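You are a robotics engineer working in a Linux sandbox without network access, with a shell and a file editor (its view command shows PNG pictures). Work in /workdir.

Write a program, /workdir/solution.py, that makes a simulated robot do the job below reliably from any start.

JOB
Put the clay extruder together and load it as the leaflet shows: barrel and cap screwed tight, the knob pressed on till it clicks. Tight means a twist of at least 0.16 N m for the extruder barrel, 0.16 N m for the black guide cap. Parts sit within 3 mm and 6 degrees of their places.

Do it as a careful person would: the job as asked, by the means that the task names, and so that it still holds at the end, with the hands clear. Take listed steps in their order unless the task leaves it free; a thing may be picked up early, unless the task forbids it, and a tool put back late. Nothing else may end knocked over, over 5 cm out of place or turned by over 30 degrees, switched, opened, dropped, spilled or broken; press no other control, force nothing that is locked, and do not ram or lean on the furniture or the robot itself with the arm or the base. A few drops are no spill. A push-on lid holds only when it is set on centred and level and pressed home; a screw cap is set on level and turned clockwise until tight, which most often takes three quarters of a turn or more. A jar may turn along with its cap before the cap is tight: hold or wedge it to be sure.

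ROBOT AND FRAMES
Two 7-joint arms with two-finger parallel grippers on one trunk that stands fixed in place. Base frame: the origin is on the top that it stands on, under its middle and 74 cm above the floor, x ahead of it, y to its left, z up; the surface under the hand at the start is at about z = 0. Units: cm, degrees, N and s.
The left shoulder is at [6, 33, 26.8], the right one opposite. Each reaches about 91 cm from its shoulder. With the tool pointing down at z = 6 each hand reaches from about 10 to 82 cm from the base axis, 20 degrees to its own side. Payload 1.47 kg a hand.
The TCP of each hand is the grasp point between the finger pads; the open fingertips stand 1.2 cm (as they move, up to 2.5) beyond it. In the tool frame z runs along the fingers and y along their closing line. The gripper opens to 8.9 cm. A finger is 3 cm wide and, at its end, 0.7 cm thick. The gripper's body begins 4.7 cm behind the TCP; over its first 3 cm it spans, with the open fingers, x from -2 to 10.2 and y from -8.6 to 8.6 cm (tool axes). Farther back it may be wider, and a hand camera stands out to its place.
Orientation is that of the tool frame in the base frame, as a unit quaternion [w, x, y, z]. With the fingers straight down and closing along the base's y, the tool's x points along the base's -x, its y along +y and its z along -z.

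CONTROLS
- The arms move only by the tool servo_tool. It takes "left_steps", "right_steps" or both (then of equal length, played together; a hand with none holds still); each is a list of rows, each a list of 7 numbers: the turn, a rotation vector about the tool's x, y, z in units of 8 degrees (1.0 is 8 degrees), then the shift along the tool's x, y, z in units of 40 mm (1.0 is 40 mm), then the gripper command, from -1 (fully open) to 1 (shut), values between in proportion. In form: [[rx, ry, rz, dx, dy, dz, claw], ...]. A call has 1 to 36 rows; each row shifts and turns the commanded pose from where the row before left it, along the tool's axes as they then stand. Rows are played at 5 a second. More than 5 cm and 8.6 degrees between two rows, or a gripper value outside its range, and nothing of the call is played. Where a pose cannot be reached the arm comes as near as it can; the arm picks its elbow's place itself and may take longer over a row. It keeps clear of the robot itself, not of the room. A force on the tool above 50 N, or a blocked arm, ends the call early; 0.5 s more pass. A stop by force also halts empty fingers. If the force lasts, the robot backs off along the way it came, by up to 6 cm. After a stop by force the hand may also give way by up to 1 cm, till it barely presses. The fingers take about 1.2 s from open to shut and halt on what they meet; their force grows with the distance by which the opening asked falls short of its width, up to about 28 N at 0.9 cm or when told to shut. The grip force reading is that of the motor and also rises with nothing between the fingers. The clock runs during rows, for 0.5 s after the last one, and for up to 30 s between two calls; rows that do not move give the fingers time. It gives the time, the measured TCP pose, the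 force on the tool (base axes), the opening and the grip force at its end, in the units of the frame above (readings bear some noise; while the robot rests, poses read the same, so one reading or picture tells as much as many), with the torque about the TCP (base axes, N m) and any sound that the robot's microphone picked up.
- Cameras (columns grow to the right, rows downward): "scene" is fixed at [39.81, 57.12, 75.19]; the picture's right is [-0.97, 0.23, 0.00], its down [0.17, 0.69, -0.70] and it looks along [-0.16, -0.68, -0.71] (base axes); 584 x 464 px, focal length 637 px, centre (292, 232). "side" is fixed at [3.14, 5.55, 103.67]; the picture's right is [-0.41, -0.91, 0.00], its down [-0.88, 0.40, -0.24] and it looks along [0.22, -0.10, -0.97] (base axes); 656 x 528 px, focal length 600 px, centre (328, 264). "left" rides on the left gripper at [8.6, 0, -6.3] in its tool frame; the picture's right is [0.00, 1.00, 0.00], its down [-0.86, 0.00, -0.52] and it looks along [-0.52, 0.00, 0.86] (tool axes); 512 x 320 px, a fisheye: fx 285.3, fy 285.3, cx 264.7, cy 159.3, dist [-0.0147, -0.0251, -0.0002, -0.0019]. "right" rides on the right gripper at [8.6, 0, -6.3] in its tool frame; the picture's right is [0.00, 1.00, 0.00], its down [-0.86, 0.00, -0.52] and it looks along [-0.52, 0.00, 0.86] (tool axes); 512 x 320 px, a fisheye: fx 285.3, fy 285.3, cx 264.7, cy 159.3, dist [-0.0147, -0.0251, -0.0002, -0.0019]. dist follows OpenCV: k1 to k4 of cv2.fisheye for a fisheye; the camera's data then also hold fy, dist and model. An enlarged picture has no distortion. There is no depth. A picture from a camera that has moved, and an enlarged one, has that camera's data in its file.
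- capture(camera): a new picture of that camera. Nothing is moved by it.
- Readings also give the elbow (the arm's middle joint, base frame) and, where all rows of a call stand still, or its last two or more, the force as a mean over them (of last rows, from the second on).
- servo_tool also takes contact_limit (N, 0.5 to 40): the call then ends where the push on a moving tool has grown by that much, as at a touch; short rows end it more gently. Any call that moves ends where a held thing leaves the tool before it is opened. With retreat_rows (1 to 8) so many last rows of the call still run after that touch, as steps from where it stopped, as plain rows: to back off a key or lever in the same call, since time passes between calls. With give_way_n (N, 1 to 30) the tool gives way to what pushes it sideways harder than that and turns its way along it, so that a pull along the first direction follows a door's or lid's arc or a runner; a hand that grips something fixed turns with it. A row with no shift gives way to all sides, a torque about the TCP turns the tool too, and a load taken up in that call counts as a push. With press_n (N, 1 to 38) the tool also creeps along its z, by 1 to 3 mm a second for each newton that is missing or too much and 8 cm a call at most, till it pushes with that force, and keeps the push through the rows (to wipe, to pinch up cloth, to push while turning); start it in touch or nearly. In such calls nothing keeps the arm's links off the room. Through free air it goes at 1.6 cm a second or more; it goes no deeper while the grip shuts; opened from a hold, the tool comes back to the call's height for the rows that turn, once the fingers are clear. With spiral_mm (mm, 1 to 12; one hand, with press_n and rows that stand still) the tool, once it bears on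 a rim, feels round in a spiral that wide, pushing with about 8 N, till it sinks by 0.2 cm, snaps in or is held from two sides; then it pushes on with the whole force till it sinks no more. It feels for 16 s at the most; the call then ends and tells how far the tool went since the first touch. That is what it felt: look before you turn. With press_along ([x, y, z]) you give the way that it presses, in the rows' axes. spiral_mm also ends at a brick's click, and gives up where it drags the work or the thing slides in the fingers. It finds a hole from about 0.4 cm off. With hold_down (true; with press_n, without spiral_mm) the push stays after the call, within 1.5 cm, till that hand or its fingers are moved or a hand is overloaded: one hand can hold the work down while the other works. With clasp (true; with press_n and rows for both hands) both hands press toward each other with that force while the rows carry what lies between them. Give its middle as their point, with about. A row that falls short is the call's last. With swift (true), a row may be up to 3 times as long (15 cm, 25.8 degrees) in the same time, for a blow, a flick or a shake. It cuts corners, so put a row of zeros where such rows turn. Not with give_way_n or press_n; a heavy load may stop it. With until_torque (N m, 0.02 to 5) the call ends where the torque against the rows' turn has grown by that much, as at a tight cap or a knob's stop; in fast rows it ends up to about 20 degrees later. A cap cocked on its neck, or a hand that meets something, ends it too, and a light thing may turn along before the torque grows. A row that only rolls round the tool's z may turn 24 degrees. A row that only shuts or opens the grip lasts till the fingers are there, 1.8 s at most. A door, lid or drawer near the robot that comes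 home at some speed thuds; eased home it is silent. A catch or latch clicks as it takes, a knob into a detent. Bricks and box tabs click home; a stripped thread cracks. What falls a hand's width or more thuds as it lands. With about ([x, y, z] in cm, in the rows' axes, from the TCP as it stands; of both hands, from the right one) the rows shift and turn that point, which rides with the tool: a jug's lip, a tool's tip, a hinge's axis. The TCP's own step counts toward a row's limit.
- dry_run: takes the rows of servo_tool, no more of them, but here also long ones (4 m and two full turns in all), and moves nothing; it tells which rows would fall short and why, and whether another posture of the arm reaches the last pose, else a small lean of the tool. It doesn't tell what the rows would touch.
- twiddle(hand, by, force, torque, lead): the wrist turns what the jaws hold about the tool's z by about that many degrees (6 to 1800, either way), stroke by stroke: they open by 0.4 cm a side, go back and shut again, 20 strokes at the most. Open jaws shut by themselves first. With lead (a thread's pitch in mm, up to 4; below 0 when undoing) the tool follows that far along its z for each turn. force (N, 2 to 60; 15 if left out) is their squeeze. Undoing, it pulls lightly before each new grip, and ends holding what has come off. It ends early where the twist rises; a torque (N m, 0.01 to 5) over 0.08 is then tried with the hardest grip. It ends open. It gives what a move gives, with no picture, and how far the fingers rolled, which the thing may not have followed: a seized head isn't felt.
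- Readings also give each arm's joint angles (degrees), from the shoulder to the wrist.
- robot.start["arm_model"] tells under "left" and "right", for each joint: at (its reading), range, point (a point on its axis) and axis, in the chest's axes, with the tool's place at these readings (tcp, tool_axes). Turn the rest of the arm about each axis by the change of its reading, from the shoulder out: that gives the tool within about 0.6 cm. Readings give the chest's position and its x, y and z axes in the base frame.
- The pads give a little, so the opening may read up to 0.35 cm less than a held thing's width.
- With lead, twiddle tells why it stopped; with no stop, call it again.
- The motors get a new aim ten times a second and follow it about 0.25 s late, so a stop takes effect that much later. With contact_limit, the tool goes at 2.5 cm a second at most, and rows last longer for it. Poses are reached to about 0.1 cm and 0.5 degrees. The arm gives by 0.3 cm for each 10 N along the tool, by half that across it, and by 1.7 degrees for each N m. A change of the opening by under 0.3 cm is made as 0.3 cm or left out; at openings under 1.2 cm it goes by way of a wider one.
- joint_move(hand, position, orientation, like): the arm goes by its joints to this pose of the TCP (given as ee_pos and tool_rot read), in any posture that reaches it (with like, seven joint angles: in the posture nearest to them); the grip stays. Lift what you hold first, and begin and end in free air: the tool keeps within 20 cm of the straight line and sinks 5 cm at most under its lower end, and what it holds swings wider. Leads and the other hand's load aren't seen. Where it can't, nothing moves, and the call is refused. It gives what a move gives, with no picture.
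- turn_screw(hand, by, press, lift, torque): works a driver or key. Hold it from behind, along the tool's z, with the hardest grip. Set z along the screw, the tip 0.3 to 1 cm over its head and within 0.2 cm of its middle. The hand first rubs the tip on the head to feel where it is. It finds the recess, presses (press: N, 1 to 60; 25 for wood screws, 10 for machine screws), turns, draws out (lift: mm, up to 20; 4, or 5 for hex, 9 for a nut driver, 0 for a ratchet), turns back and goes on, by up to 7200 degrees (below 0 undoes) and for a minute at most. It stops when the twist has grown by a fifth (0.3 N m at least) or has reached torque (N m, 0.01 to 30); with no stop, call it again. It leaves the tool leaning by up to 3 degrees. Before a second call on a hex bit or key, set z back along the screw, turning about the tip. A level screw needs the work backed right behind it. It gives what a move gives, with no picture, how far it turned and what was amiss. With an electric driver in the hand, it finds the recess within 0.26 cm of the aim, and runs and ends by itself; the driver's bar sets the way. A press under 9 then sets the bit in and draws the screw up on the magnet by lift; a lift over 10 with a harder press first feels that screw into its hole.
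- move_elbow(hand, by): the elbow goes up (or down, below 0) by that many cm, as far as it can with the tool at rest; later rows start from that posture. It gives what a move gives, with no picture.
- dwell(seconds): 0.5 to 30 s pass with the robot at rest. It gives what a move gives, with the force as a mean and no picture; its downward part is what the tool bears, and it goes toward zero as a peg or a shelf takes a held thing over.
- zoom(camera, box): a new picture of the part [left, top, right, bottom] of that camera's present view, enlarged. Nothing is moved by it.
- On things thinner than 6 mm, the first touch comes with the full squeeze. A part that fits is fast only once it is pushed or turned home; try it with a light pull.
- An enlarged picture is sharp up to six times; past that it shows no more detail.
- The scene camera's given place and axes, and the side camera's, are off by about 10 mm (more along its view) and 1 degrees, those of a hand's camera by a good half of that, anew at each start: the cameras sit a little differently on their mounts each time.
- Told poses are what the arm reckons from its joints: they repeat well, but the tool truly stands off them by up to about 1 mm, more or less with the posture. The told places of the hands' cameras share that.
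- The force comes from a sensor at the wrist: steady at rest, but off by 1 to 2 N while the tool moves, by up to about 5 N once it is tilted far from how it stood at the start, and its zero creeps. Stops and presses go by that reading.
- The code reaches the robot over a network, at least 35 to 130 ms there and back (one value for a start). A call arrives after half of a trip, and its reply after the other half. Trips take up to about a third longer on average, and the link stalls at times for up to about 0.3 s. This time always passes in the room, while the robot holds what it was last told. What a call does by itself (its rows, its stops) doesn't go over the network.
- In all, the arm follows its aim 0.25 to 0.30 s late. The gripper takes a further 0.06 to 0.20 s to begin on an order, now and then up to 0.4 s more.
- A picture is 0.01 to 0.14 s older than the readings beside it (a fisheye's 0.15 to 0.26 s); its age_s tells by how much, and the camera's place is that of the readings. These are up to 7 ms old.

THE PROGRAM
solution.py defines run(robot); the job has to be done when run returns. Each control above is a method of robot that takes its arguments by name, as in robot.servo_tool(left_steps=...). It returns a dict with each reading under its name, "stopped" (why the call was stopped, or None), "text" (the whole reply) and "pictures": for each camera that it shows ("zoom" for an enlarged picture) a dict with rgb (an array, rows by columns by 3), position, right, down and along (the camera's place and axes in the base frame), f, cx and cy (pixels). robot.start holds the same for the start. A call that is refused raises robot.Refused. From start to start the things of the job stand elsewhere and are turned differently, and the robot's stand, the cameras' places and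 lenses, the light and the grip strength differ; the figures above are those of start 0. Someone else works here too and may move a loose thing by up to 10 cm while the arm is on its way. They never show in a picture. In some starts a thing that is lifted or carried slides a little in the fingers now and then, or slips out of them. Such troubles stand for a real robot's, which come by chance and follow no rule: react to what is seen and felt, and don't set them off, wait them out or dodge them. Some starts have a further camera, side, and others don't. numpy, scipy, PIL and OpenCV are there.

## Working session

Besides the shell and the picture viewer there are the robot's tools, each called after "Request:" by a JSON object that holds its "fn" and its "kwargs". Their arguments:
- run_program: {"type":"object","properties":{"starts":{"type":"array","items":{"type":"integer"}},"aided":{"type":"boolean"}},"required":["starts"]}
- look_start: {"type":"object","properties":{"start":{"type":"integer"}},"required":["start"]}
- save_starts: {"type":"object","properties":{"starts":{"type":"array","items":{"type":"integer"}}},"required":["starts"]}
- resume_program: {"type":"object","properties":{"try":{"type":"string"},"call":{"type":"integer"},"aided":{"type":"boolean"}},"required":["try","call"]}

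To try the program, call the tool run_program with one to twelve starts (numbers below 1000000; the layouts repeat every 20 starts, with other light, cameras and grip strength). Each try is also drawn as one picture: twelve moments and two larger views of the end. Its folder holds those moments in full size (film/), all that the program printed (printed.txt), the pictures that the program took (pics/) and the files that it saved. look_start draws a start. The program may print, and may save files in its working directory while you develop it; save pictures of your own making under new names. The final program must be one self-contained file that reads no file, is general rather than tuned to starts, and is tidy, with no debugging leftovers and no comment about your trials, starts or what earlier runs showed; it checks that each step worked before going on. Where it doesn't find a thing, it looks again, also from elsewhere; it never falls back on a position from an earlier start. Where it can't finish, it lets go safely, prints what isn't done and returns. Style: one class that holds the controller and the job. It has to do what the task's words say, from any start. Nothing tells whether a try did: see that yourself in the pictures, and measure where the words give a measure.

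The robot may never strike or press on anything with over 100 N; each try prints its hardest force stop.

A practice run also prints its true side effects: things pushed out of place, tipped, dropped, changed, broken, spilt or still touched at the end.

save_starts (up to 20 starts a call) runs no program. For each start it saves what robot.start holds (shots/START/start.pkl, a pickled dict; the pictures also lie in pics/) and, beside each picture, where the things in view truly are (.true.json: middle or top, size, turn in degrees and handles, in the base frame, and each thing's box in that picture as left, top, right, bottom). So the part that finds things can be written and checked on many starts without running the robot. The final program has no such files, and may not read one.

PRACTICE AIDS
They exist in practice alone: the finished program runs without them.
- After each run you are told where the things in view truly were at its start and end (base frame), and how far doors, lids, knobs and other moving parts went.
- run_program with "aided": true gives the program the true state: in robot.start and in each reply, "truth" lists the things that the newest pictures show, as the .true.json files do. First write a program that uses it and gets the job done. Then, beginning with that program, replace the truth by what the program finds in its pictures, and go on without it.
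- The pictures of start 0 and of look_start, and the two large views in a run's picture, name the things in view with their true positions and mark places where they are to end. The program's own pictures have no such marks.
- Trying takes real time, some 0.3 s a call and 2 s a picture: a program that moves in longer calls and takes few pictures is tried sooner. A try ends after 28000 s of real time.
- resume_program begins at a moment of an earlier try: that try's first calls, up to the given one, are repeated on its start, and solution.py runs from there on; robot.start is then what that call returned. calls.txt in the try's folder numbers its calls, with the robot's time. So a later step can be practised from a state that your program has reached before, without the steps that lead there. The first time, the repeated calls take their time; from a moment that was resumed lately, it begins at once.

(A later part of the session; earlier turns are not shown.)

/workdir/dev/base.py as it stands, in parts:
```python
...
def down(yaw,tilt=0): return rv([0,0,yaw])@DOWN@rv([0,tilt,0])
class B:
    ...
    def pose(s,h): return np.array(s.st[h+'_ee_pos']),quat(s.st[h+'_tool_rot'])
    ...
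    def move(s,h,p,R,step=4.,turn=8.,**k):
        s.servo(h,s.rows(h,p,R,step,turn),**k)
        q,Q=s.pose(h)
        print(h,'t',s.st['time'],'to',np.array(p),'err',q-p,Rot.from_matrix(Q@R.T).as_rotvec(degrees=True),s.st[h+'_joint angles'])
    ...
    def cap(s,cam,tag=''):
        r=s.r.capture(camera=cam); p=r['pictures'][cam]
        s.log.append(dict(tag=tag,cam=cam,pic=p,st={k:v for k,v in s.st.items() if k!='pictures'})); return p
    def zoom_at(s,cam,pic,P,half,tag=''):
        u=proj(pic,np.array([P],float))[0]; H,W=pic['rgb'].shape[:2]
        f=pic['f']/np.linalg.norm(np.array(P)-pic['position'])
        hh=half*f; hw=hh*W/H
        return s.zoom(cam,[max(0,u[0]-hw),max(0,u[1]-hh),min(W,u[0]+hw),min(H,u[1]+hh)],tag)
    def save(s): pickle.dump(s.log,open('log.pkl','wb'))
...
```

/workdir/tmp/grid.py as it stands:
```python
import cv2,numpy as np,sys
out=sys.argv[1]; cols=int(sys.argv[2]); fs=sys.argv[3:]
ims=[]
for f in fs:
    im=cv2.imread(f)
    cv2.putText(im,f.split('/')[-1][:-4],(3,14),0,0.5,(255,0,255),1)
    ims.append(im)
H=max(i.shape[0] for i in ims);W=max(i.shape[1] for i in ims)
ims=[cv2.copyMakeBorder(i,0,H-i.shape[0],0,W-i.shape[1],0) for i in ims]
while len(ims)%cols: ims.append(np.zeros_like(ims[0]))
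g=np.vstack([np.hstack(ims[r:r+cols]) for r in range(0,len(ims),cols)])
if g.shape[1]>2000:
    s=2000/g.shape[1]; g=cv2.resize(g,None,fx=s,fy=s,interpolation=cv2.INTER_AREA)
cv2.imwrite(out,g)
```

View /workdir/tmp/g.png

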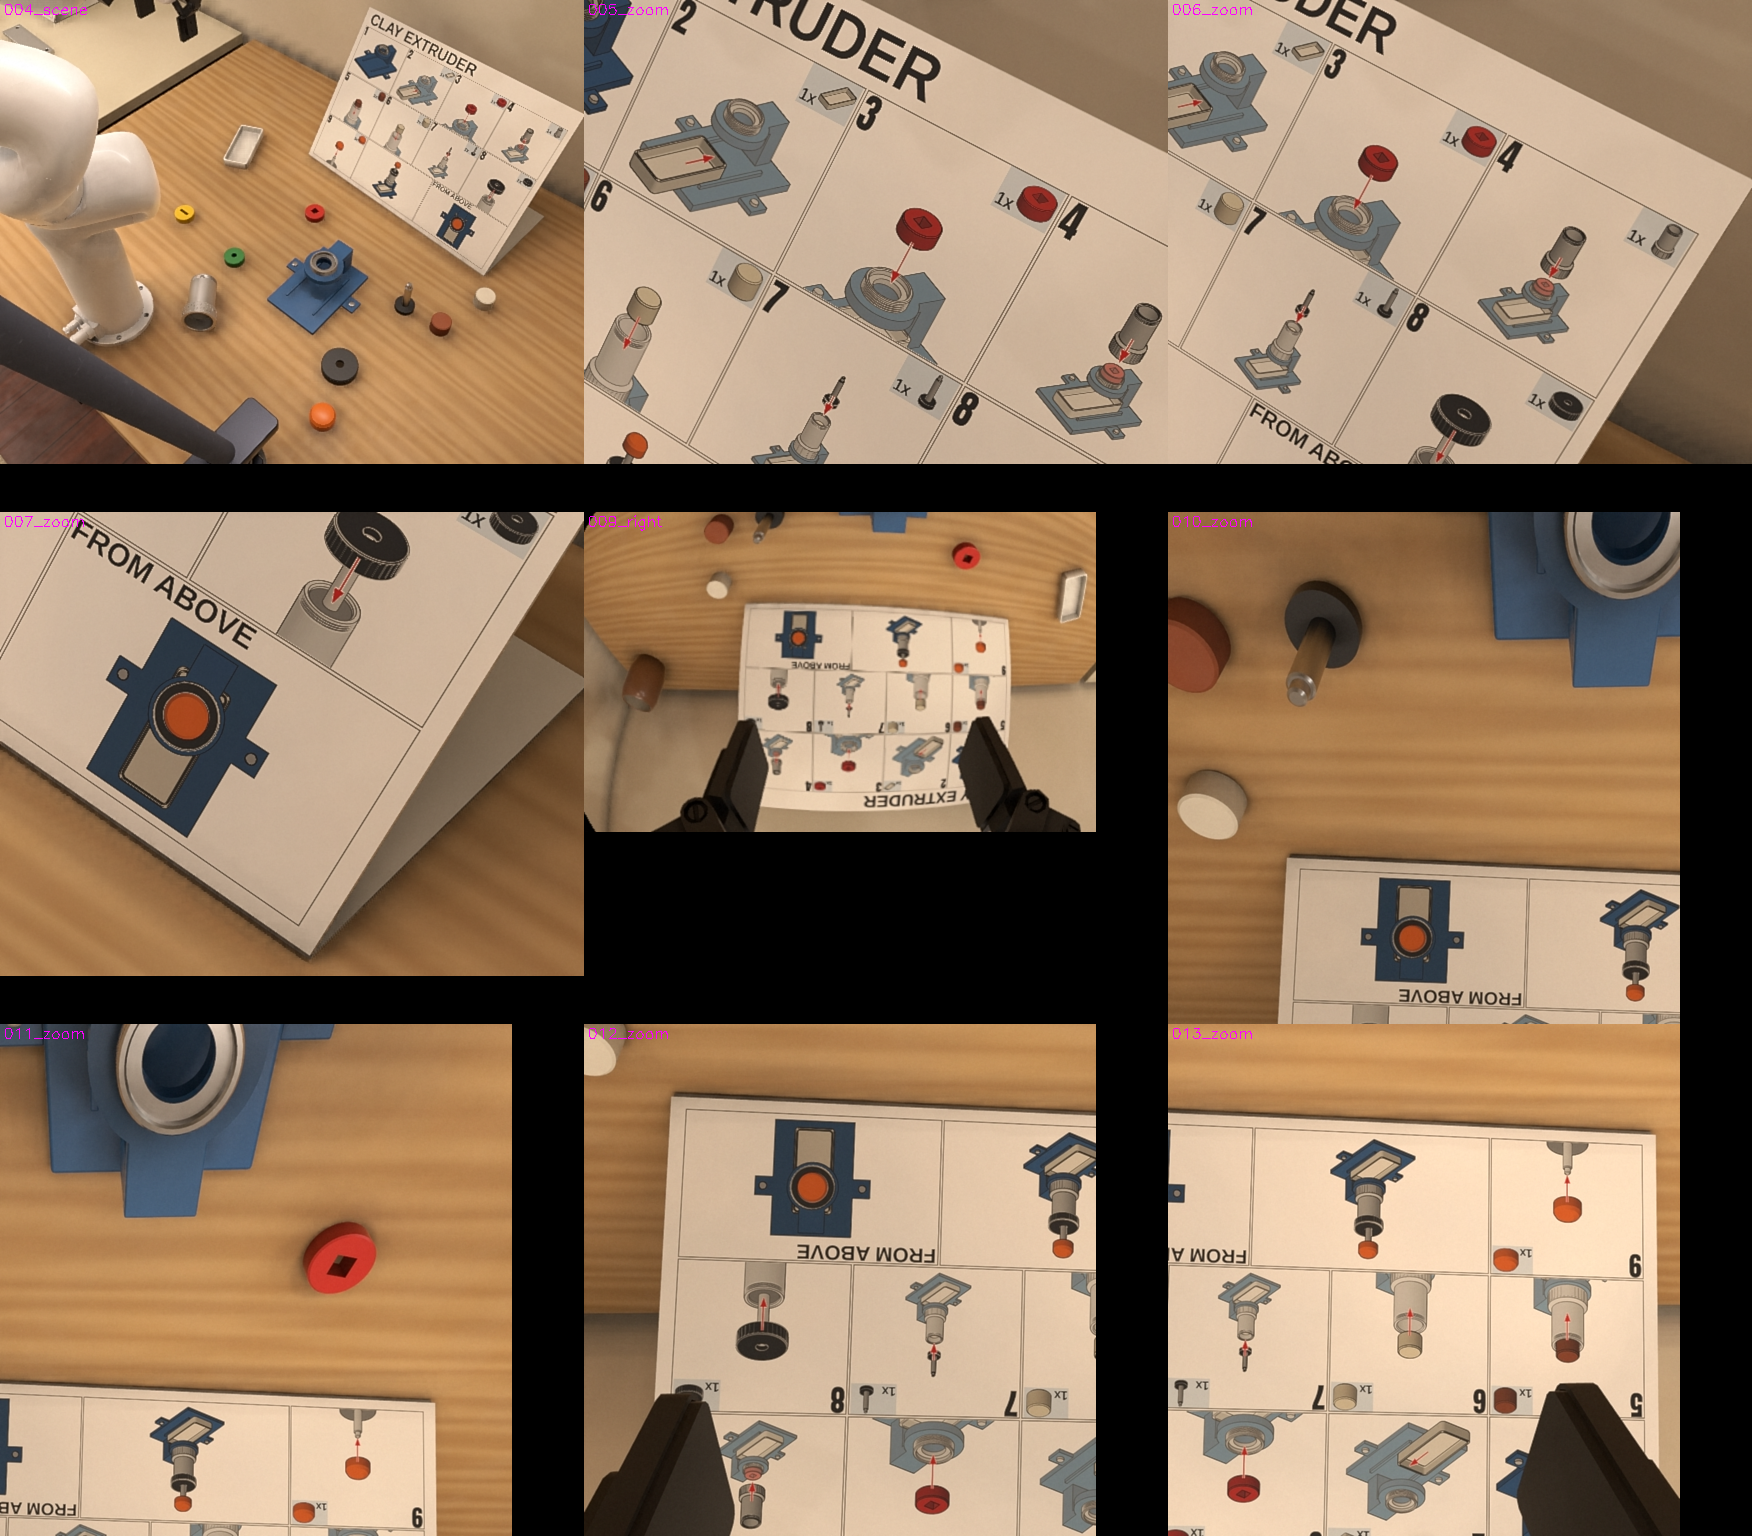

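View /workdir/tmp/m_side1.png

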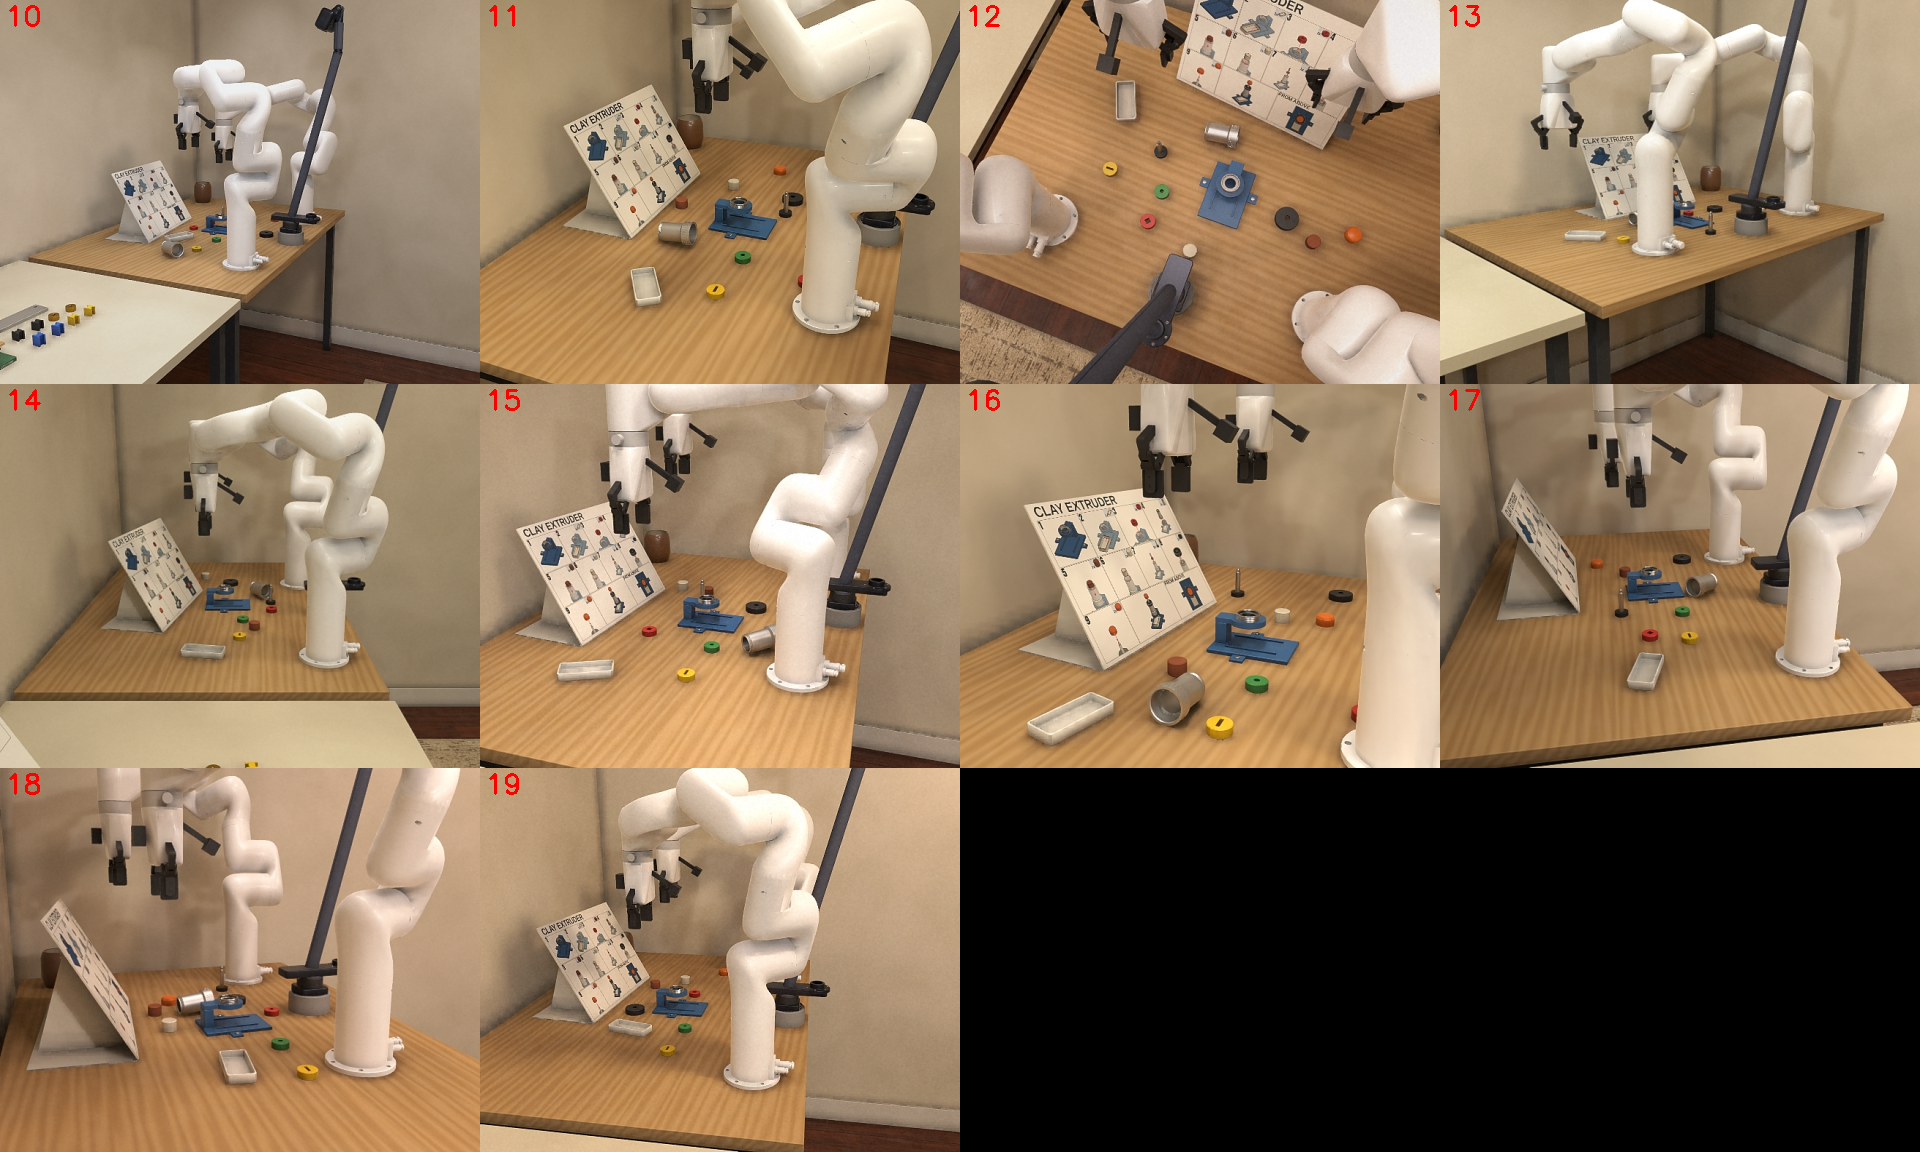

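```bash
cd /workdir; cat > dev/kin.py <<'E'
class Kin:
    def __init__(s,start,h):
        m=start['arm_model'][h]; C=np.array(start['chest axes']).T; c=np.array(start['chest position'])
        s.at=np.array(m['at']); s.lim=np.array(m['range'])
        s.pt=np.array(m['point'])@C.T+c; s.ax=np.array(m['axis'])@C.T; s.ax/=np.linalg.norm(s.ax,axis=1)[:,None]
        s.p0=C@np.array(m['tcp'])+c; s.R0=Rot.from_matrix(C@np.array(m['tool_axes']).T).as_matrix()
    def fk(s,q):
        q=np.atleast_2d(q); N=len(q); R=np.tile(np.eye(3),(N,1,1)); t=np.zeros((N,3)); P=[];A=[]
        for j in range(7):
            P.append(R@s.pt[j]+t); A.append(R@s.ax[j])
            Rj=Rot.from_rotvec(np.radians(q[:,j]-s.at[j])[:,None]*s.ax[j]).as_matrix()
            t=t+np.einsum('nij,nj->ni',R,s.pt[j]-Rj@s.pt[j]); R=R@Rj
        return R@s.p0+t,R@s.R0,np.stack(P,1),np.stack(A,1)
    def ik(s,q,p,R,w=None,it=40):
        q=np.array(np.atleast_2d(q),float); w=np.ones(7) if w is None else np.array(w,float)
        for _ in range(it):
            tp,tR,P,A=s.fk(q)
            e=np.concatenate([p-tp,30*Rot.from_matrix(R@tR.transpose(0,2,1)).as_rotvec()],1)
            J=np.concatenate([np.cross(A,tp[:,None]-P),30*A],2).transpose(0,2,1)*w
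            d=np.einsum('nij,ni->nj',J,np.linalg.solve(J@J.transpose(0,2,1)+1.0*np.eye(6),e[...,None])[...,0])*w
            d=np.degrees(d); d*=np.minimum(1,20/np.maximum(np.abs(d).max(1),1e-9))[:,None]
            q=np.clip(q+d,s.lim[:,0]+1,s.lim[:,1]-1)
        return q,np.linalg.norm(e,axis=1)
E
cat > tmp/t.py <<'E'
exec(open('dev/base.py').read()); exec(open('dev/kin.py').read())
s=pickle.load(open('shots/15/start.pkl','rb'))
for h,q in (('left',[-60.1, -36.6, 25.8, 125.4, 15.2, 88.5, 140.6]),('right',[23.9, -42.1, -19.4, 130.2, -13.1, 90.6, -170.8]),('right',[38.1, -3.2, 23.4, 116.8, -24.9, 56.6, -106.0]),('left',[0]*7),('right',[0]*7),('left',[0,0,0,90,0,90,0])):
    k=Kin(s,h); p,R,P,A=k.fk(q); print(h,q,p,R[0].ravel()); print(np.hstack([P[0],A[0]]))
E
python3 tmp/t.py
cat > dev/p2.py <<'E'
def jm(b,K,h,q):
    p,R,_,_=K[h].fk(q); x=Rot.from_matrix(R[0]).as_quat(); t=time.time()
    try:
        b.st=b.r.joint_move(hand=h,position=p[0].tolist(),orientation=[x[3],*x[:3]],like=[float(v) for v in q])
        print('JM',h,np.array(q),'->',b.st[h+'_joint angles'],p[0],b.pose(h)[0]-p[0],b.st['stopped'],'t',b.st['time'],round(time.time()-t,1), b.st['text'][:b.st['text'].find('time:')])
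    except b.r.Refused as e: print('REF',h,q,e)
def run(robot):
    b=B(robot); K={h:Kin(robot.start,h) for h in('left','right')}
    jm(b,K,'right',[0,-20,0,110,0,70,-150])
    jm(b,K,'right',[0,-20,0,60,0,40,-150])
    jm(b,K,'right',[0,-10,0,150,0,120,-150])
    jm(b,K,'right',[0,-10,0,160,0,20,-150])
    b.cap('side')
    q,e=K['left'].ik([30,0,0,80,0,80,-100],np.array([31,10,25]),down(0),[1,1,0,1,1,1,1]); jm(b,K,'left',q[0])
    b.move('left',[31,10,14],down(0))
    b.move('left',[31,10,25],down(0))
    b.move('left',[31,10,25],down(60))
    b.move('left',[31,10,25],down(-30))
    b.move('left',[31,-20,25],down(-30))
    b.move('left',[20,0,25],down(-90))
    for p,y in (([10,0,2],180),([10,0,2],90),([10,0,2],0),([13,0,2],180)):
        rows=b.rows('left',[p[0],p[1],25],down(y))+b.rows('left',p,down(y),p0=np.array([p[0],p[1],25]),R0=down(y))
        t=time.time(); r=robot.dry_run(left_steps=[[float(x) for x in r] for r in rows]); print(p,y,len(rows),round(time.time()-t,1),r['text'],{k:v for k,v in r.items() if k not in('text','truth')})
    b.save()
E
cat dev/base.py dev/kin.py dev/p2.py > solution.py
```

```text
left [-60.1, -36.6, 25.8, 125.4, 15.2, 88.5, 140.6] [[34.988 45.023 34.974]] [-1.     0.001  0.001  0.001  1.    -0.003 -0.001 -0.003 -1.   ]
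[[ 6.    33.    26.78   0.     0.    -1.   ]
 [ 6.    33.    26.78  -0.867  0.498  0.   ]
 [-2.71  17.855 50.302  0.297  0.517 -0.803]
 [ 1.161 20.009 53.119 -0.606  0.752  0.26 ]
 [29.082 40.268 59.666 -0.773 -0.633  0.027]
 [29.082 40.268 59.666 -0.634  0.774 -0.003]
 [34.973 45.062 49.954 -0.001  0.003  1.   ]]
right [23.9, -42.1, -19.4, 130.2, -13.1, 90.6, -170.8] [[ 33.512 -36.202  34.808]] [-1.    -0.    -0.006 -0.     1.    -0.005  0.006 -0.005 -1.   ]
[[  6.    -33.     26.78    0.      0.      1.   ]
 [  6.    -33.     26.78   -0.405   0.914   0.   ]
 [-11.961 -40.954  48.521  -0.613  -0.272   0.742]
 [ -7.898 -41.067  51.844  -0.157   0.962   0.223]
 [ 26.152 -37.291  59.536   0.987   0.16    0.004]
 [ 26.152 -37.291  59.536  -0.16    0.987  -0.004]
 [ 33.597 -36.127  49.788  -0.006  -0.005  -1.   ]]
right [38.1, -3.2, 23.4, 116.8, -24.9, 56.6, -106.0] [[36.12   7.989 28.016]] [-0.907  0.005  0.421  0.004  1.    -0.004 -0.421 -0.002 -0.907]
[[  6.    -33.     26.78    0.      0.      1.   ]
 [  6.    -33.     26.78   -0.617   0.787   0.   ]
 [  4.71  -34.005  56.036  -0.044  -0.034   0.998]
 [  7.214 -29.399  56.311  -0.878   0.477  -0.022]
 [ 23.797   0.802  49.541   0.445   0.799  -0.404]
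 [ 23.797   0.802  49.541  -0.871   0.279  -0.405]
 [ 29.82    8.053  41.607   0.421  -0.004  -0.907]]
left [0, 0, 0, 0, 0, 0, 0] [[ -4.12   32.997 115.005]] [-1.  0. -0. -0. -1. -0. -0. -0.  1.]
[[  6.     33.     26.78    0.      0.     -1.   ]
 [  6.     33.     26.78   -0.      1.      0.   ]
 [  5.999  33.003  56.081   0.      0.     -1.   ]
 [ 11.248  33.006  56.079  -0.      1.      0.   ]
 [  3.49   33.     90.323   0.      0.     -1.   ]
 [  3.49   33.     90.323  -0.      1.     -0.   ]
 [ -4.119  33.    100.025   0.      0.     -1.   ]]
right [0, 0, 0, 0, 0, 0, 0] [[ -4.095 -33.001 115.014]] [-1.  0. -0. -0. -1.  0. -0.  0.  1.]
[[  6.    -33.     26.78    0.      0.      1.   ]
 [  6.    -33.     26.78   -0.      1.      0.   ]
 [  6.001 -32.995  56.081  -0.     -0.      1.   ]
 [ 11.251 -33.001  56.087  -0.      1.      0.   ]
 [  3.505 -32.997  90.334   0.      0.      1.   ]
 [  3.505 -32.997  90.334  -0.      1.     -0.   ]
 [ -4.093 -33.001 100.034  -0.      0.      1.   ]]
left [0, 0, 0, 90, 0, 90, 0] [[53.102 33.003 39.155]] [ 1.  0.  0.  0. -1. -0.  0.  0. -1.]
[[ 6.    33.    26.78   0.     0.    -1.   ]
 [ 6.    33.    26.78  -0.     1.     0.   ]
 [ 5.999 33.003 56.081  0.     0.    -1.   ]
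 [11.248 33.006 56.079 -0.     1.     0.   ]
 [45.492 33.005 63.838 -1.    -0.    -0.   ]
 [45.492 33.005 63.838 -0.     1.    -0.   ]
 [53.101 33.007 54.135 -0.     0.     1.   ]]
```

Request:
{"fn": "run_program", "kwargs": {"starts": [15]}}

```text
start 15: the program ran to its end; ended at 28 s after 16 calls; force stops 0; side effects: none; picture: runs/004_start15/film.png
truly, at the start (base frame, cm): catch dish middle [47.6, 44.4, 0.9], turned -65.0 degrees; red die middle [43.5, 22.1, 0.7], turned 168.0 degrees; brown clay plug middle [38.4, -8.3, 1.2], turned 73.0 degrees; white clay plug middle [47.2, -11.0, 1.2], turned -122.0 degrees; plunger middle [38.0, -1.8, 3.4], turned 174.0 degrees; extruder barrel middle [15.9, 22.6, 2.5], turned 41.0 degrees; black guide cap middle [22.4, -0.7, 0.8], turned -114.0 degrees; orange palm knob middle [14.6, -3.8, 1.1], turned -121.0 degrees; yellow die middle [27.5, 40.0, 0.7], turned -90.0 degrees; green die middle [26.5, 26.0, 0.7], turned -90.0 degrees; clay extruder leaflet middle [63.0, 11.8, 13.3], turned -94.0 degrees
truly, at the end (base frame, cm): catch dish middle [47.6, 44.4, 0.9], turned -65.0 degrees; red die middle [43.5, 22.1, 0.7], turned 168.0 degrees; brown clay plug middle [38.4, -8.3, 1.2], turned 73.0 degrees; white clay plug middle [47.2, -11.0, 1.2], turned -122.0 degrees; plunger middle [38.0, -1.8, 3.4], turned 174.0 degrees; extruder barrel middle [15.9, 22.6, 2.5], turned 41.0 degrees; black guide cap middle [22.4, -0.7, 0.8], turned -114.0 degrees; orange palm knob middle [14.6, -3.8, 1.1], turned -121.0 degrees; stoneware crock middle [67.0, -38.0, 5.0], turned -90.0 degrees; green die middle [26.5, 26.0, 0.7], turned -90.0 degrees
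 1.0, 47.4, -137.7]
left t 16.5 to [31 10 25] err [-0.07  0.12 -0.02] [-0.115 -0.458 -0.115] [41.8, -26.9, 0.8, 139.0, 0.1, 67.5, -137.7]
left t 18.6 to [31 10 25] err [ 0.01 -0.04 -0.05] [-0.057  0.099  0.001] [30.9, -26.6, 10.1, 138.3, 4.9, 68.1, -81.9]
left t 21.6 to [31 10 25] err [0.02 0.01 0.06] [-0.111  0.03  -0.128] [47.9, -26.4, -4.7, 138.3, -2.2, 68.0, -165.5]
left t 23.9 to [ 31 -20  25] err [ 0.04  0.37 -0.2 ] [0.03  0.111 0.093] [57.7, 21.9, 8.6, 85.3, -3.3, 73.1, -143.3]
left t 27.5 to [20  0 25] err [0.05 0.02 0.04] [0.    0.    0.081] [-22.4, 70.8, 122.5, 129.8, -54.1, 100.3, -153.5]
[10, 0, 2] 180 18 0.2 left hand would fall short: row 9, 10, 11, 12, 13, 14, 15, 16, 17, 18 (row 9: joint 2, 7 at its end (1 is at the shoulder); short by 0.8 cm and 7.0 degrees; another posture of the arm reaches the last pose) {'stopped': None, 'left hand would fall short': 'row 9, 10, 11, 12, 13, 14, 15, 16, 17, 18 (row 9: joint 2, 7 at its end (1 is at the shoulder); short by 0.8 cm and 7.0 degrees; another posture of the arm reaches the last pose)', 'pictures': {}}
[10, 0, 2] 90 29 0.3 left hand would fall short: row 28, 29 (row 28: the arm would meet the robot's body; short by 0.5 cm and 0.0 degrees; no clear posture reaches the last pose from here) {'stopped': None, 'left hand would fall short': "row 28, 29 (row 28: the arm would meet the robot's body; short by 0.5 cm and 0.0 degrees; no clear posture reaches the last pose from here)", 'pictures': {}}
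[10, 0, 2] 0 18 0.2 left hand would fall short: row 16, 17, 18 (row 16: the arm would meet the robot's body; short by 2.6 cm and 0.0 degrees; no clear posture reaches the last pose from here; it does with the tool turned by [0.0, 15.0, 0.0] degrees about the base axes) {'stopped': None, 'left hand would fall short': "row 16, 17, 18 (row 16: the arm would meet the robot's body; short by 2.6 cm and 0.0 degrees; no clear posture reaches the last pose from here; it does with the tool turned by [0.0, 15.0, 0.0] degrees about the base axes)", 'pictures': {}}
[13, 0, 2] 180 18 0.1 left hand would fall short: row 8, 9, 10, 11, 12, 13, 14, 15, 16, 17, 18 (row 8: the arm would meet the robot's body; short by 0.4 cm and 5.0 degrees; another posture of the arm reaches the last pose) {'stopped': None, 'left hand would fall short': "row 8, 9, 10, 11, 12, 13, 14, 15, 16, 17, 18 (row 8: the arm would meet the robot's body; short by 0.4 cm and 5.0 degrees; another posture of the arm reaches the last pose)", 'pictures': {}}
```

```bash
cd /workdir; cut -c1-900 runs/004*/printed.txt
```

```text
JM right [   0  -20    0  110    0   70 -150] -> [1.5, -19.8, -1.1, 109.9, -0.6, 69.9, -149.4] [ 50.738 -32.995  43.268] [ 0.102  0.085 -0.098] None t 2.1 0.4 
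JM right [   0  -20    0   60    0   40 -150] -> [1.8, -20.0, -0.7, 60.0, -1.8, 40.2, -149.1] [ 39.976 -32.995  99.097] [ 0.024  0.025 -0.057] None t 3.9 0.4 
REF right [0, -10, 0, 150, 0, 120, -150] it found no way there; nothing moved
JM right [   0  -10    0  160    0   20 -150] -> [-0.9, -10.0, 1.0, 160.1, 0.5, 19.7, -150.3] [ 41.681 -32.997   7.782] [-0.011 -0.013 -0.012] None t 7.7 0.8 
JM left [  42.631  -26.315    0.     138.399   -0.003   67.929 -137.38 ] -> [41.5, -26.3, 1.0, 138.5, 0.3, 67.9, -137.9] [31. 10. 25.] [ 0.    0.07 -0.02] None t 14.2 1.4 
left t 15.3 to [31 10 14] err [-0.03 -0.18  0.03] [-0.229  0.458  0.344] [41.8, -17.6, 0.9, 150.4, 1.0, 47.4, -137.7]
left t 16.5 to [31 10 25] err [-0.07  0.12 -0.02] [-0.115 -0.458 -0.115] [41.8, -26.9, 0.8, 139.0, 0.1, 67.5, -137.7]
left t 18.6 to [31 10 25] err [ 0.01 -0.04 -0.05] [-0.057  0.099  0.001] [30.9, -26.6, 10.1, 138.3, 4.9, 68.1, -81.9]
left t 21.6 to [31 10 25] err [0.02 0.01 0.06] [-0.111  0.03  -0.128] [47.9, -26.4, -4.7, 138.3, -2.2, 68.0, -165.5]
left t 23.9 to [ 31 -20  25] err [ 0.04  0.37 -0.2 ] [0.03  0.111 0.093] [57.7, 21.9, 8.6, 85.3, -3.3, 73.1, -143.3]
left t 27.5 to [20  0 25] err [0.05 0.02 0.04] [0.    0.    0.081] [-22.4, 70.8, 122.5, 129.8, -54.1, 100.3, -153.5]
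[10, 0, 2] 180 18 0.2 left hand would fall short: row 9, 10, 11, 12, 13, 14, 15, 16, 17, 18 (row 9: joint 2, 7 at its end (1 is at the shoulder); short by 0.8 cm and 7.0 degrees; another posture of the arm reaches the last pose) {'stopped': None, 'left hand would fall short': 'row 9, 10, 11, 12, 13, 14, 15, 16, 17, 18 (row 9: joint 2, 7 at its end (1 is at the shoulder); short by 0.8 cm and 7.0 degrees; another posture of the arm reaches the last pose)', 'pictures': {}}
[10, 0, 2] 90 29 0.3 left hand would fall short: row 28, 29 (row 28: the arm would meet the robot's body; short by 0.5 cm and 0.0 degrees; no clear posture reaches the last pose from here) {'stopped': None, 'left hand would fall short': "row 28, 29 (row 28: the arm would meet the robot's body; short by 0.5 cm and 0.0 degrees; no clear posture reaches the last pose from here)", 'pictures': {}}
[10, 0, 2] 0 18 0.2 left hand would fall short: row 16, 17, 18 (row 16: the arm would meet the robot's body; short by 2.6 cm and 0.0 degrees; no clear posture reaches the last pose from here; it does with the tool turned by [0.0, 15.0, 0.0] degrees about the base axes) {'stopped': None, 'left hand would fall short': "row 16, 17, 18 (row 16: the arm would meet the robot's body; short by 2.6 cm and 0.0 degrees; no clear posture reaches the last pose from here; it does with the tool turned by [0.0, 15.0, 0.0] degrees about the base axes)", 'pictures': {}}
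[13, 0, 2] 180 18 0.1 left hand would fall short: row 8, 9, 10, 11, 12, 13, 14, 15, 16, 17, 18 (row 8: the arm would meet the robot's body; short by 0.4 cm and 5.0 degrees; another posture of the arm reaches the last pose) {'stopped': None, 'left hand would fall short': "row 8, 9, 10, 11, 12, 13, 14, 15, 16, 17, 18 (row 8: the arm would meet the robot's body; short by 0.4 cm and 5.0 degrees; another posture of the arm reaches the last pose)", 'pictures': {}}
```

```bash
cd /workdir; cat >> dev/kin.py <<'E'
def jm(b,K,h,q):
    p,R,_,_=K[h].fk(q); x=Rot.from_matrix(R[0]).as_quat(); t=time.time()
    try:
        b.st=b.r.joint_move(hand=h,position=p[0].tolist(),orientation=[x[3],*x[:3]],like=[float(v) for v in q])
        print('JM',h,np.array(q),'->',b.st[h+'_joint angles'],p[0],b.pose(h)[0]-p[0],b.st['stopped'],'t',b.st['time'],round(time.time()-t,1))
        return True
    except b.r.Refused as e: print('REF',h,q,e)
def goto(b,K,h,p,R):
    p=np.array(p,float); base=K[h].pt[0]; az=np.degrees(np.arctan2(p[1]-base[1],p[0]-base[0]))*K[h].ax[0][2]
    seeds=[[az,0,0,100,j5,j6,j7] for j7 in(-150,-50,50,150) for j5,j6 in((0,80),(60,60),(-60,60))]
    q,e=K[h].ik(seeds,p,R,[1,1,0.05,1,1,1,1]); c=(e>0.05)*1e6+np.abs(q[:,4])*2+np.abs(q-b.st[h+'_joint angles']).sum(1)*0.1
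    if c.min()>1e5: print('no ik',p); return False
    return jm(b,K,h,q[c.argmin()])
CAM=np.array([8.6,0,-6.3])
def aim(P,yaw,tilt,dist):
    R=down(yaw,tilt); al=R@np.array([-0.5175,0,0.8557]); return np.array(P)-al*dist-R@CAM,R
E
cat > dev/p3.py <<'E'
def run(robot):
    b=B(robot); K={h:Kin(robot.start,h) for h in('left','right')}
    T={t['name']:t for t in robot.start['truth']}
    jm(b,K,'right',[0,-20,0,70,0,60,-150])
    def view(P,yaw,tilt,dist,halves,tag):
        p,R=aim(P,yaw,tilt,dist)
        if not goto(b,K,'left',p,R): return
        b.st=robot.dwell(seconds=0.6); print(b.pose('left')[0]-p)
        pic=b.cap('left',tag)
        for hf in halves: b.zoom_at('left',pic,P,hf,tag)
    S=[31,10,3]
    for yaw,tilt,dist in ((0,30,32),(-90,30,32),(180,30,32),(90,30,32),(0,0,32),(-90,0,32),(180,0,32),(90,0,32),(-90,-25,34),(0,-15,32)):
        view(S,yaw,tilt,dist,[9,4.5],'stand')
    for n in ('red die','plunger','black guide cap','orange palm knob','brown clay plug','catch dish','extruder barrel'):
        c=T[n]['centre']
        for yaw,tilt in ((-60,25),(-60,-10)):
            if n=='extruder barrel': yaw=180 if tilt<0 else -230
            view(c,yaw,tilt,30,[7 if n=='catch dish' else 5 if n in('extruder barrel','plunger') else 3],n)
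    view([0,0,8],180,0,45,[15],'mast'); view([0,0,8],-140,-20,45,[15],'mast')
    b.save()
E
cat dev/base.py dev/kin.py dev/p3.py > solution.py
```

```text
(no output)
```

Request:
{"fn": "run_program", "kwargs": {"starts": [15], "aided": true}}

```text
start 15: the program ran to its end; ended at 112 s after 107 calls; force stops 0; side effects: none; picture: runs/005_start15/film.png
truly, at the start (base frame, cm): catch dish middle [47.6, 44.4, 0.9], turned -65.0 degrees; red die middle [43.5, 22.1, 0.7], turned 168.0 degrees; brown clay plug middle [38.4, -8.3, 1.2], turned 73.0 degrees; white clay plug middle [47.2, -11.0, 1.2], turned -122.0 degrees; plunger middle [38.0, -1.8, 3.4], turned 174.0 degrees; extruder barrel middle [15.9, 22.6, 2.5], turned 41.0 degrees; black guide cap middle [22.4, -0.7, 0.8], turned -114.0 degrees; orange palm knob middle [14.6, -3.8, 1.1], turned -121.0 degrees; yellow die middle [27.5, 40.0, 0.7], turned -90.0 degrees; green die middle [26.5, 26.0, 0.7], turned -90.0 degrees; clay extruder leaflet middle [63.0, 11.8, 13.3], turned -94.0 degrees
truly, at the end (base frame, cm): catch dish middle [47.6, 44.4, 0.9], turned -65.0 degrees; red die middle [43.5, 22.1, 0.7], turned 168.0 degrees; brown clay plug middle [38.4, -8.3, 1.2], turned 73.0 degrees; white clay plug middle [47.2, -11.0, 1.2], turned -122.0 degrees; plunger middle [38.0, -1.8, 3.4], turned 174.0 degrees; extruder barrel middle [15.9, 22.6, 2.5], turned 41.0 degrees; black guide cap middle [22.4, -0.7, 0.8], turned -114.0 degrees; orange palm knob middle [14.6, -3.8, 1.1], turned -121.0 degrees; green die middle [26.5, 26.0, 0.7], turned -90.0 degrees; yellow die middle [27.5, 40.0, 0.7], turned -90.0 degrees
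ne t 61.7 0.4
[ 0.032 -0.019 -0.034]
JM left [ 50.113  25.586  -0.02   79.655  -4.225  99.419 170.303] -> [49.3, 25.7, 0.9, 79.5, -4.3, 99.5, 170.6] [38.955 -3.454 23.883] [-0.025 -0.046  0.017] None t 65.2 0.5
[-0.025 -0.006  0.057]
JM left [ 42.615 -24.66   -0.044 146.125   3.923  49.066 160.235] -> [44.1, -24.7, -1.5, 146.3, 3.3, 48.9, 160.5] [32.908  7.019 21.274] [-0.018  0.021 -0.034] None t 68.5 0.5
[-0.008 -0.009 -0.024]
no ik [23.355 -2.354 21.283]
JM left [  66.288  -48.62     0.056  165.252   -1.314   53.449 -172.994] -> [68.9, -48.5, -2.6, 165.2, -3.7, 53.5, -171.0] [17.308  8.119 18.674] [-0.028 -0.039 -0.014] None t 77.0 1.4
[ 0.012 -0.019 -0.024]
JM left [  72.768    6.752   -0.008  109.441    5.352   88.284 -168.574] -> [73.2, 6.7, -0.4, 109.5, 5.3, 88.1, -168.5] [15.555 -5.454 21.583] [-0.005 -0.026 -0.003] None t 80.1 0.4
[ 0.005  0.024 -0.013]
JM left [  85.713  -45.326    0.086  162.924   -5.315   53.51  -151.405] -> [86.1, -45.1, -0.3, 162.8, -5.7, 53.6, -151.0] [ 9.508  5.019 18.974] [-0.018  0.001 -0.034] None t 83.2 0.4
[-0.018 -0.009 -0.034]
JM left [ 53.539  39.662  -0.034  61.043  -2.81  104.151 173.412] -> [54.5, 39.4, -1.7, 61.5, -1.9, 103.8, 173.1] [39.355 -9.954 21.683] [0.015 0.024 0.037] None t 91.5 1.4
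[0.005 0.034 0.027]
JM left [ 49.257 -12.631  -0.024 139.652   2.709  43.198 167.403] -> [51.1, -12.7, -1.8, 139.8, 2.2, 43.0, 167.8] [33.308  0.519 19.074] [-0.038  0.021 -0.024] None t 95.1 0.5
[-0.018 -0.019 -0.004]
JM left [ -1.814   3.08    0.013 116.338 -22.77   74.275 127.089] -> [8.9, 3.0, -10.9, 116.5, -22.4, 74.0, 126.6] [48.555 42.746 21.383] [-0.045  0.074  0.067] None t 98.3 0.4
[ 0.045 -0.006  0.037]
JM left [-33.555  -6.757  -0.091 131.555  11.988  56.444  79.591] -> [-32.3, -6.7, -1.2, 131.6, 11.7, 56.2, 80.0] [42.508 53.219 18.774] [ 0.042 -0.029 -0.034] None t 101.2 0.4
[ 0.022 -0.009 -0.024]
no ik [14.672 24.063 22.983]
JM left [ 23.727 -41.678  -0.288 154.694   3.891  76.211  22.281] -> [24.1, -41.7, -0.5, 154.9, 3.7, 76.1, 22.2] [26.084 22.6   20.374] [-0.114 -0.02  -0.074] None t 104.4 0.4
[-0.004  0.01  -0.044]
JM left [ 75.25  -24.454   0.005 111.917  -0.001  92.551  75.244] -> [71.8, -24.3, 2.6, 111.7, 0.9, 92.7, 74.4] [14.687  0.    40.206] [-0.007 -0.04   0.064] None t 107.4 0.4
[ 0.003 -0.01  -0.007]
JM left [ 30.626 -50.169  -0.3   140.293  18.691  96.475  71.484] -> [31.5, -50.4, -0.8, 140.5, 18.4, 96.2, 72.0] [19.011 15.952 33.241] [-0.041  0.018  0.019] None t 110.4 0.4
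[-0.031 -0.012  0.039]
```

```bash
cd /workdir; cut -c1-260 runs/005*/printed.txt | grep -v '^\[' | sed 's/.*->//' ; grep '^\[' runs/005*/printed.txt | head -8; ls runs/005*/pics | grep png | tr '\n' ' '
```

```text
 [1.6, -20.2, -0.8, 70.2, -1.1, 59.8, -149.2] [ 47.957 -32.994  82.761] [-0.147  0.004  0.119] None t 1.5 0.4
 [18.6, 0.7, 10.5, 112.1, 14.2, 93.8, -153.2] [34.648 10.    25.238] [-0.008  0.01  -0.028] None t 8.2 1.4
 [31.9, -0.8, 25.4, 113.7, -15.4, 92.8, 150.2] [31.     6.352 25.238] [-0.01   0.008  0.042] None t 16.2 1.3
 [61.2, -45.7, 2.2, 157.0, -29.8, 58.0, 76.6] [27.352 10.    25.238] [ 0.018 -0.03   0.002] None t 19.7 0.5
 [21.0, -43.0, -0.9, 154.9, 31.7, 60.9, -83.8] [31.    13.648 25.238] [-0.     0.052  0.012] None t 24.9 0.8
 [53.7, -38.0, 0.1, 147.8, -0.3, 70.0, -126.4] [23.04  10.    24.082] [-0.02  -0.03   0.018] None t 27.9 0.4
 [30.3, -36.6, 0.5, 147.1, 0.6, 69.4, 120.5] [31.    17.96  24.082] [-0.01  -0.04  -0.022] None t 34.8 1.1
 [35.1, -13.1, -0.1, 128.6, -0.2, 64.8, 35.1] [38.96  10.    24.082] [ 0.05  -0.01   0.058] None t 38.8 0.5
 [49.2, -14.0, 1.7, 129.5, 0.6, 64.6, -39.4] [31.     2.04  24.082] [ 0.02  -0.06  -0.042] None t 42.3 0.5
 [-8.5, -42.8, -0.5, 159.8, 26.1, 69.2, 70.7] [31.    27.785 19.857] [-0.06  -0.035 -0.067] None t 46.6 0.6
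 [73.0, -48.8, 1.6, 160.2, -14.8, 65.2, -100.0] [17.855 10.    21.304] [-0.015 -0.03  -0.044] None t 51.9 0.9
 [29.0, 5.0, -3.2, 112.9, -13.5, 83.5, 150.1] [44.455 20.446 21.183] [0.015 0.054 0.017] None t 58.9 1.2
 [-2.4, -29.9, 0.8, 153.4, 11.8, 52.4, 111.4] [38.408 30.919 18.574] [-0.008  0.041 -0.024] None t 61.7 0.4
 [49.3, 25.7, 0.9, 79.5, -4.3, 99.5, 170.6] [38.955 -3.454 23.883] [-0.025 -0.046  0.017] None t 65.2 0.5
 [44.1, -24.7, -1.5, 146.3, 3.3, 48.9, 160.5] [32.908  7.019 21.274] [-0.018  0.021 -0.034] None t 68.5 0.5
no ik [23.355 -2.354 21.283]
 [68.9, -48.5, -2.6, 165.2, -3.7, 53.5, -171.0] [17.308  8.119 18.674] [-0.028 -0.039 -0.014] None t 77.0 1.4
 [73.2, 6.7, -0.4, 109.5, 5.3, 88.1, -168.5] [15.555 -5.454 21.583] [-0.005 -0.026 -0.003] None t 80.1 0.4
 [86.1, -45.1, -0.3, 162.8, -5.7, 53.6, -151.0] [ 9.508  5.019 18.974] [-0.018  0.001 -0.034] None t 83.2 0.4
 [54.5, 39.4, -1.7, 61.5, -1.9, 103.8, 173.1] [39.355 -9.954 21.683] [0.015 0.024 0.037] None t 91.5 1.4
 [51.1, -12.7, -1.8, 139.8, 2.2, 43.0, 167.8] [33.308  0.519 19.074] [-0.038  0.021 -0.024] None t 95.1 0.5
 [8.9, 3.0, -10.9, 116.5, -22.4, 74.0, 126.6] [48.555 42.746 21.383] [-0.045  0.074  0.067] None t 98.3 0.4
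 [-32.3, -6.7, -1.2, 131.6, 11.7, 56.2, 80.0] [42.508 53.219 18.774] [ 0.042 -0.029 -0.034] None t 101.2 0.4
no ik [14.672 24.063 22.983]
 [24.1, -41.7, -0.5, 154.9, 3.7, 76.1, 22.2] [26.084 22.6   20.374] [-0.114 -0.02  -0.074] None t 104.4 0.4
 [71.8, -24.3, 2.6, 111.7, 0.9, 92.7, 74.4] [14.687  0.    40.206] [-0.007 -0.04   0.064] None t 107.4 0.4
 [31.5, -50.4, -0.8, 140.5, 18.4, 96.2, 72.0] [19.011 15.952 33.241] [-0.041  0.018  0.019] None t 110.4 0.4
[-0.008  0.02  -0.018]
[-0.01   0.008 -0.008]
[ 0.038 -0.03   0.012]
[-0.02   0.042  0.002]
[-0.01  -0.01  -0.002]
[-0.02  -0.04  -0.032]
[0.02  0.03  0.048]
[ 0.02  -0.06  -0.052]
000_left.png 000_right.png 000_scene.png 000_side.png 005_left.png 006_zoom.png 007_zoom.png 011_left.png 012_zoom.png 013_zoom.png 016_left.png 017_zoom.png 018_zoom.png 022_left.png 023_zoom.png 024_zoom.png 027_left.png 028_zoom.png 029_zoom.png 033_left.png 034_zoom.png 035_zoom.png 039_left.png 040_zoom.png 041_zoom.png 044_left.png 045_zoom.png 046_zoom.png 050_left.png 051_zoom.png 052_zoom.png 056_left.png 057_zoom.png 058_zoom.png 062_left.png 063_zoom.png 066_left.png 067_zoom.png 071_left.png 072_zoom.png 075_left.png 076_zoom.png 080_left.png 081_zoom.png 084_left.png 085_zoom.png 089_left.png 090_zoom.png 094_left.png 095_zoom.png 098_left.png 099_zoom.png 103_left.png 104_zoom.png 107_left.png 108_zoom.png 112_left.png 113_zoom.png 116_left.png 117_zoom.png 121_left.png 122_zoom.png 
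```

```bash
cd /workdir; P=runs/005_start15/pics; python3 tmp/grid.py tmp/g.png 4 $P/{006,012,028,034,040,045,051,057,007,029,052,058}_zoom.png;  python3 tmp/grid.py tmp/g2.png 4 $P/{063,067,072,076,081,085,090,095,099,104,108,113}_zoom.png
```

```text
(no output)
```

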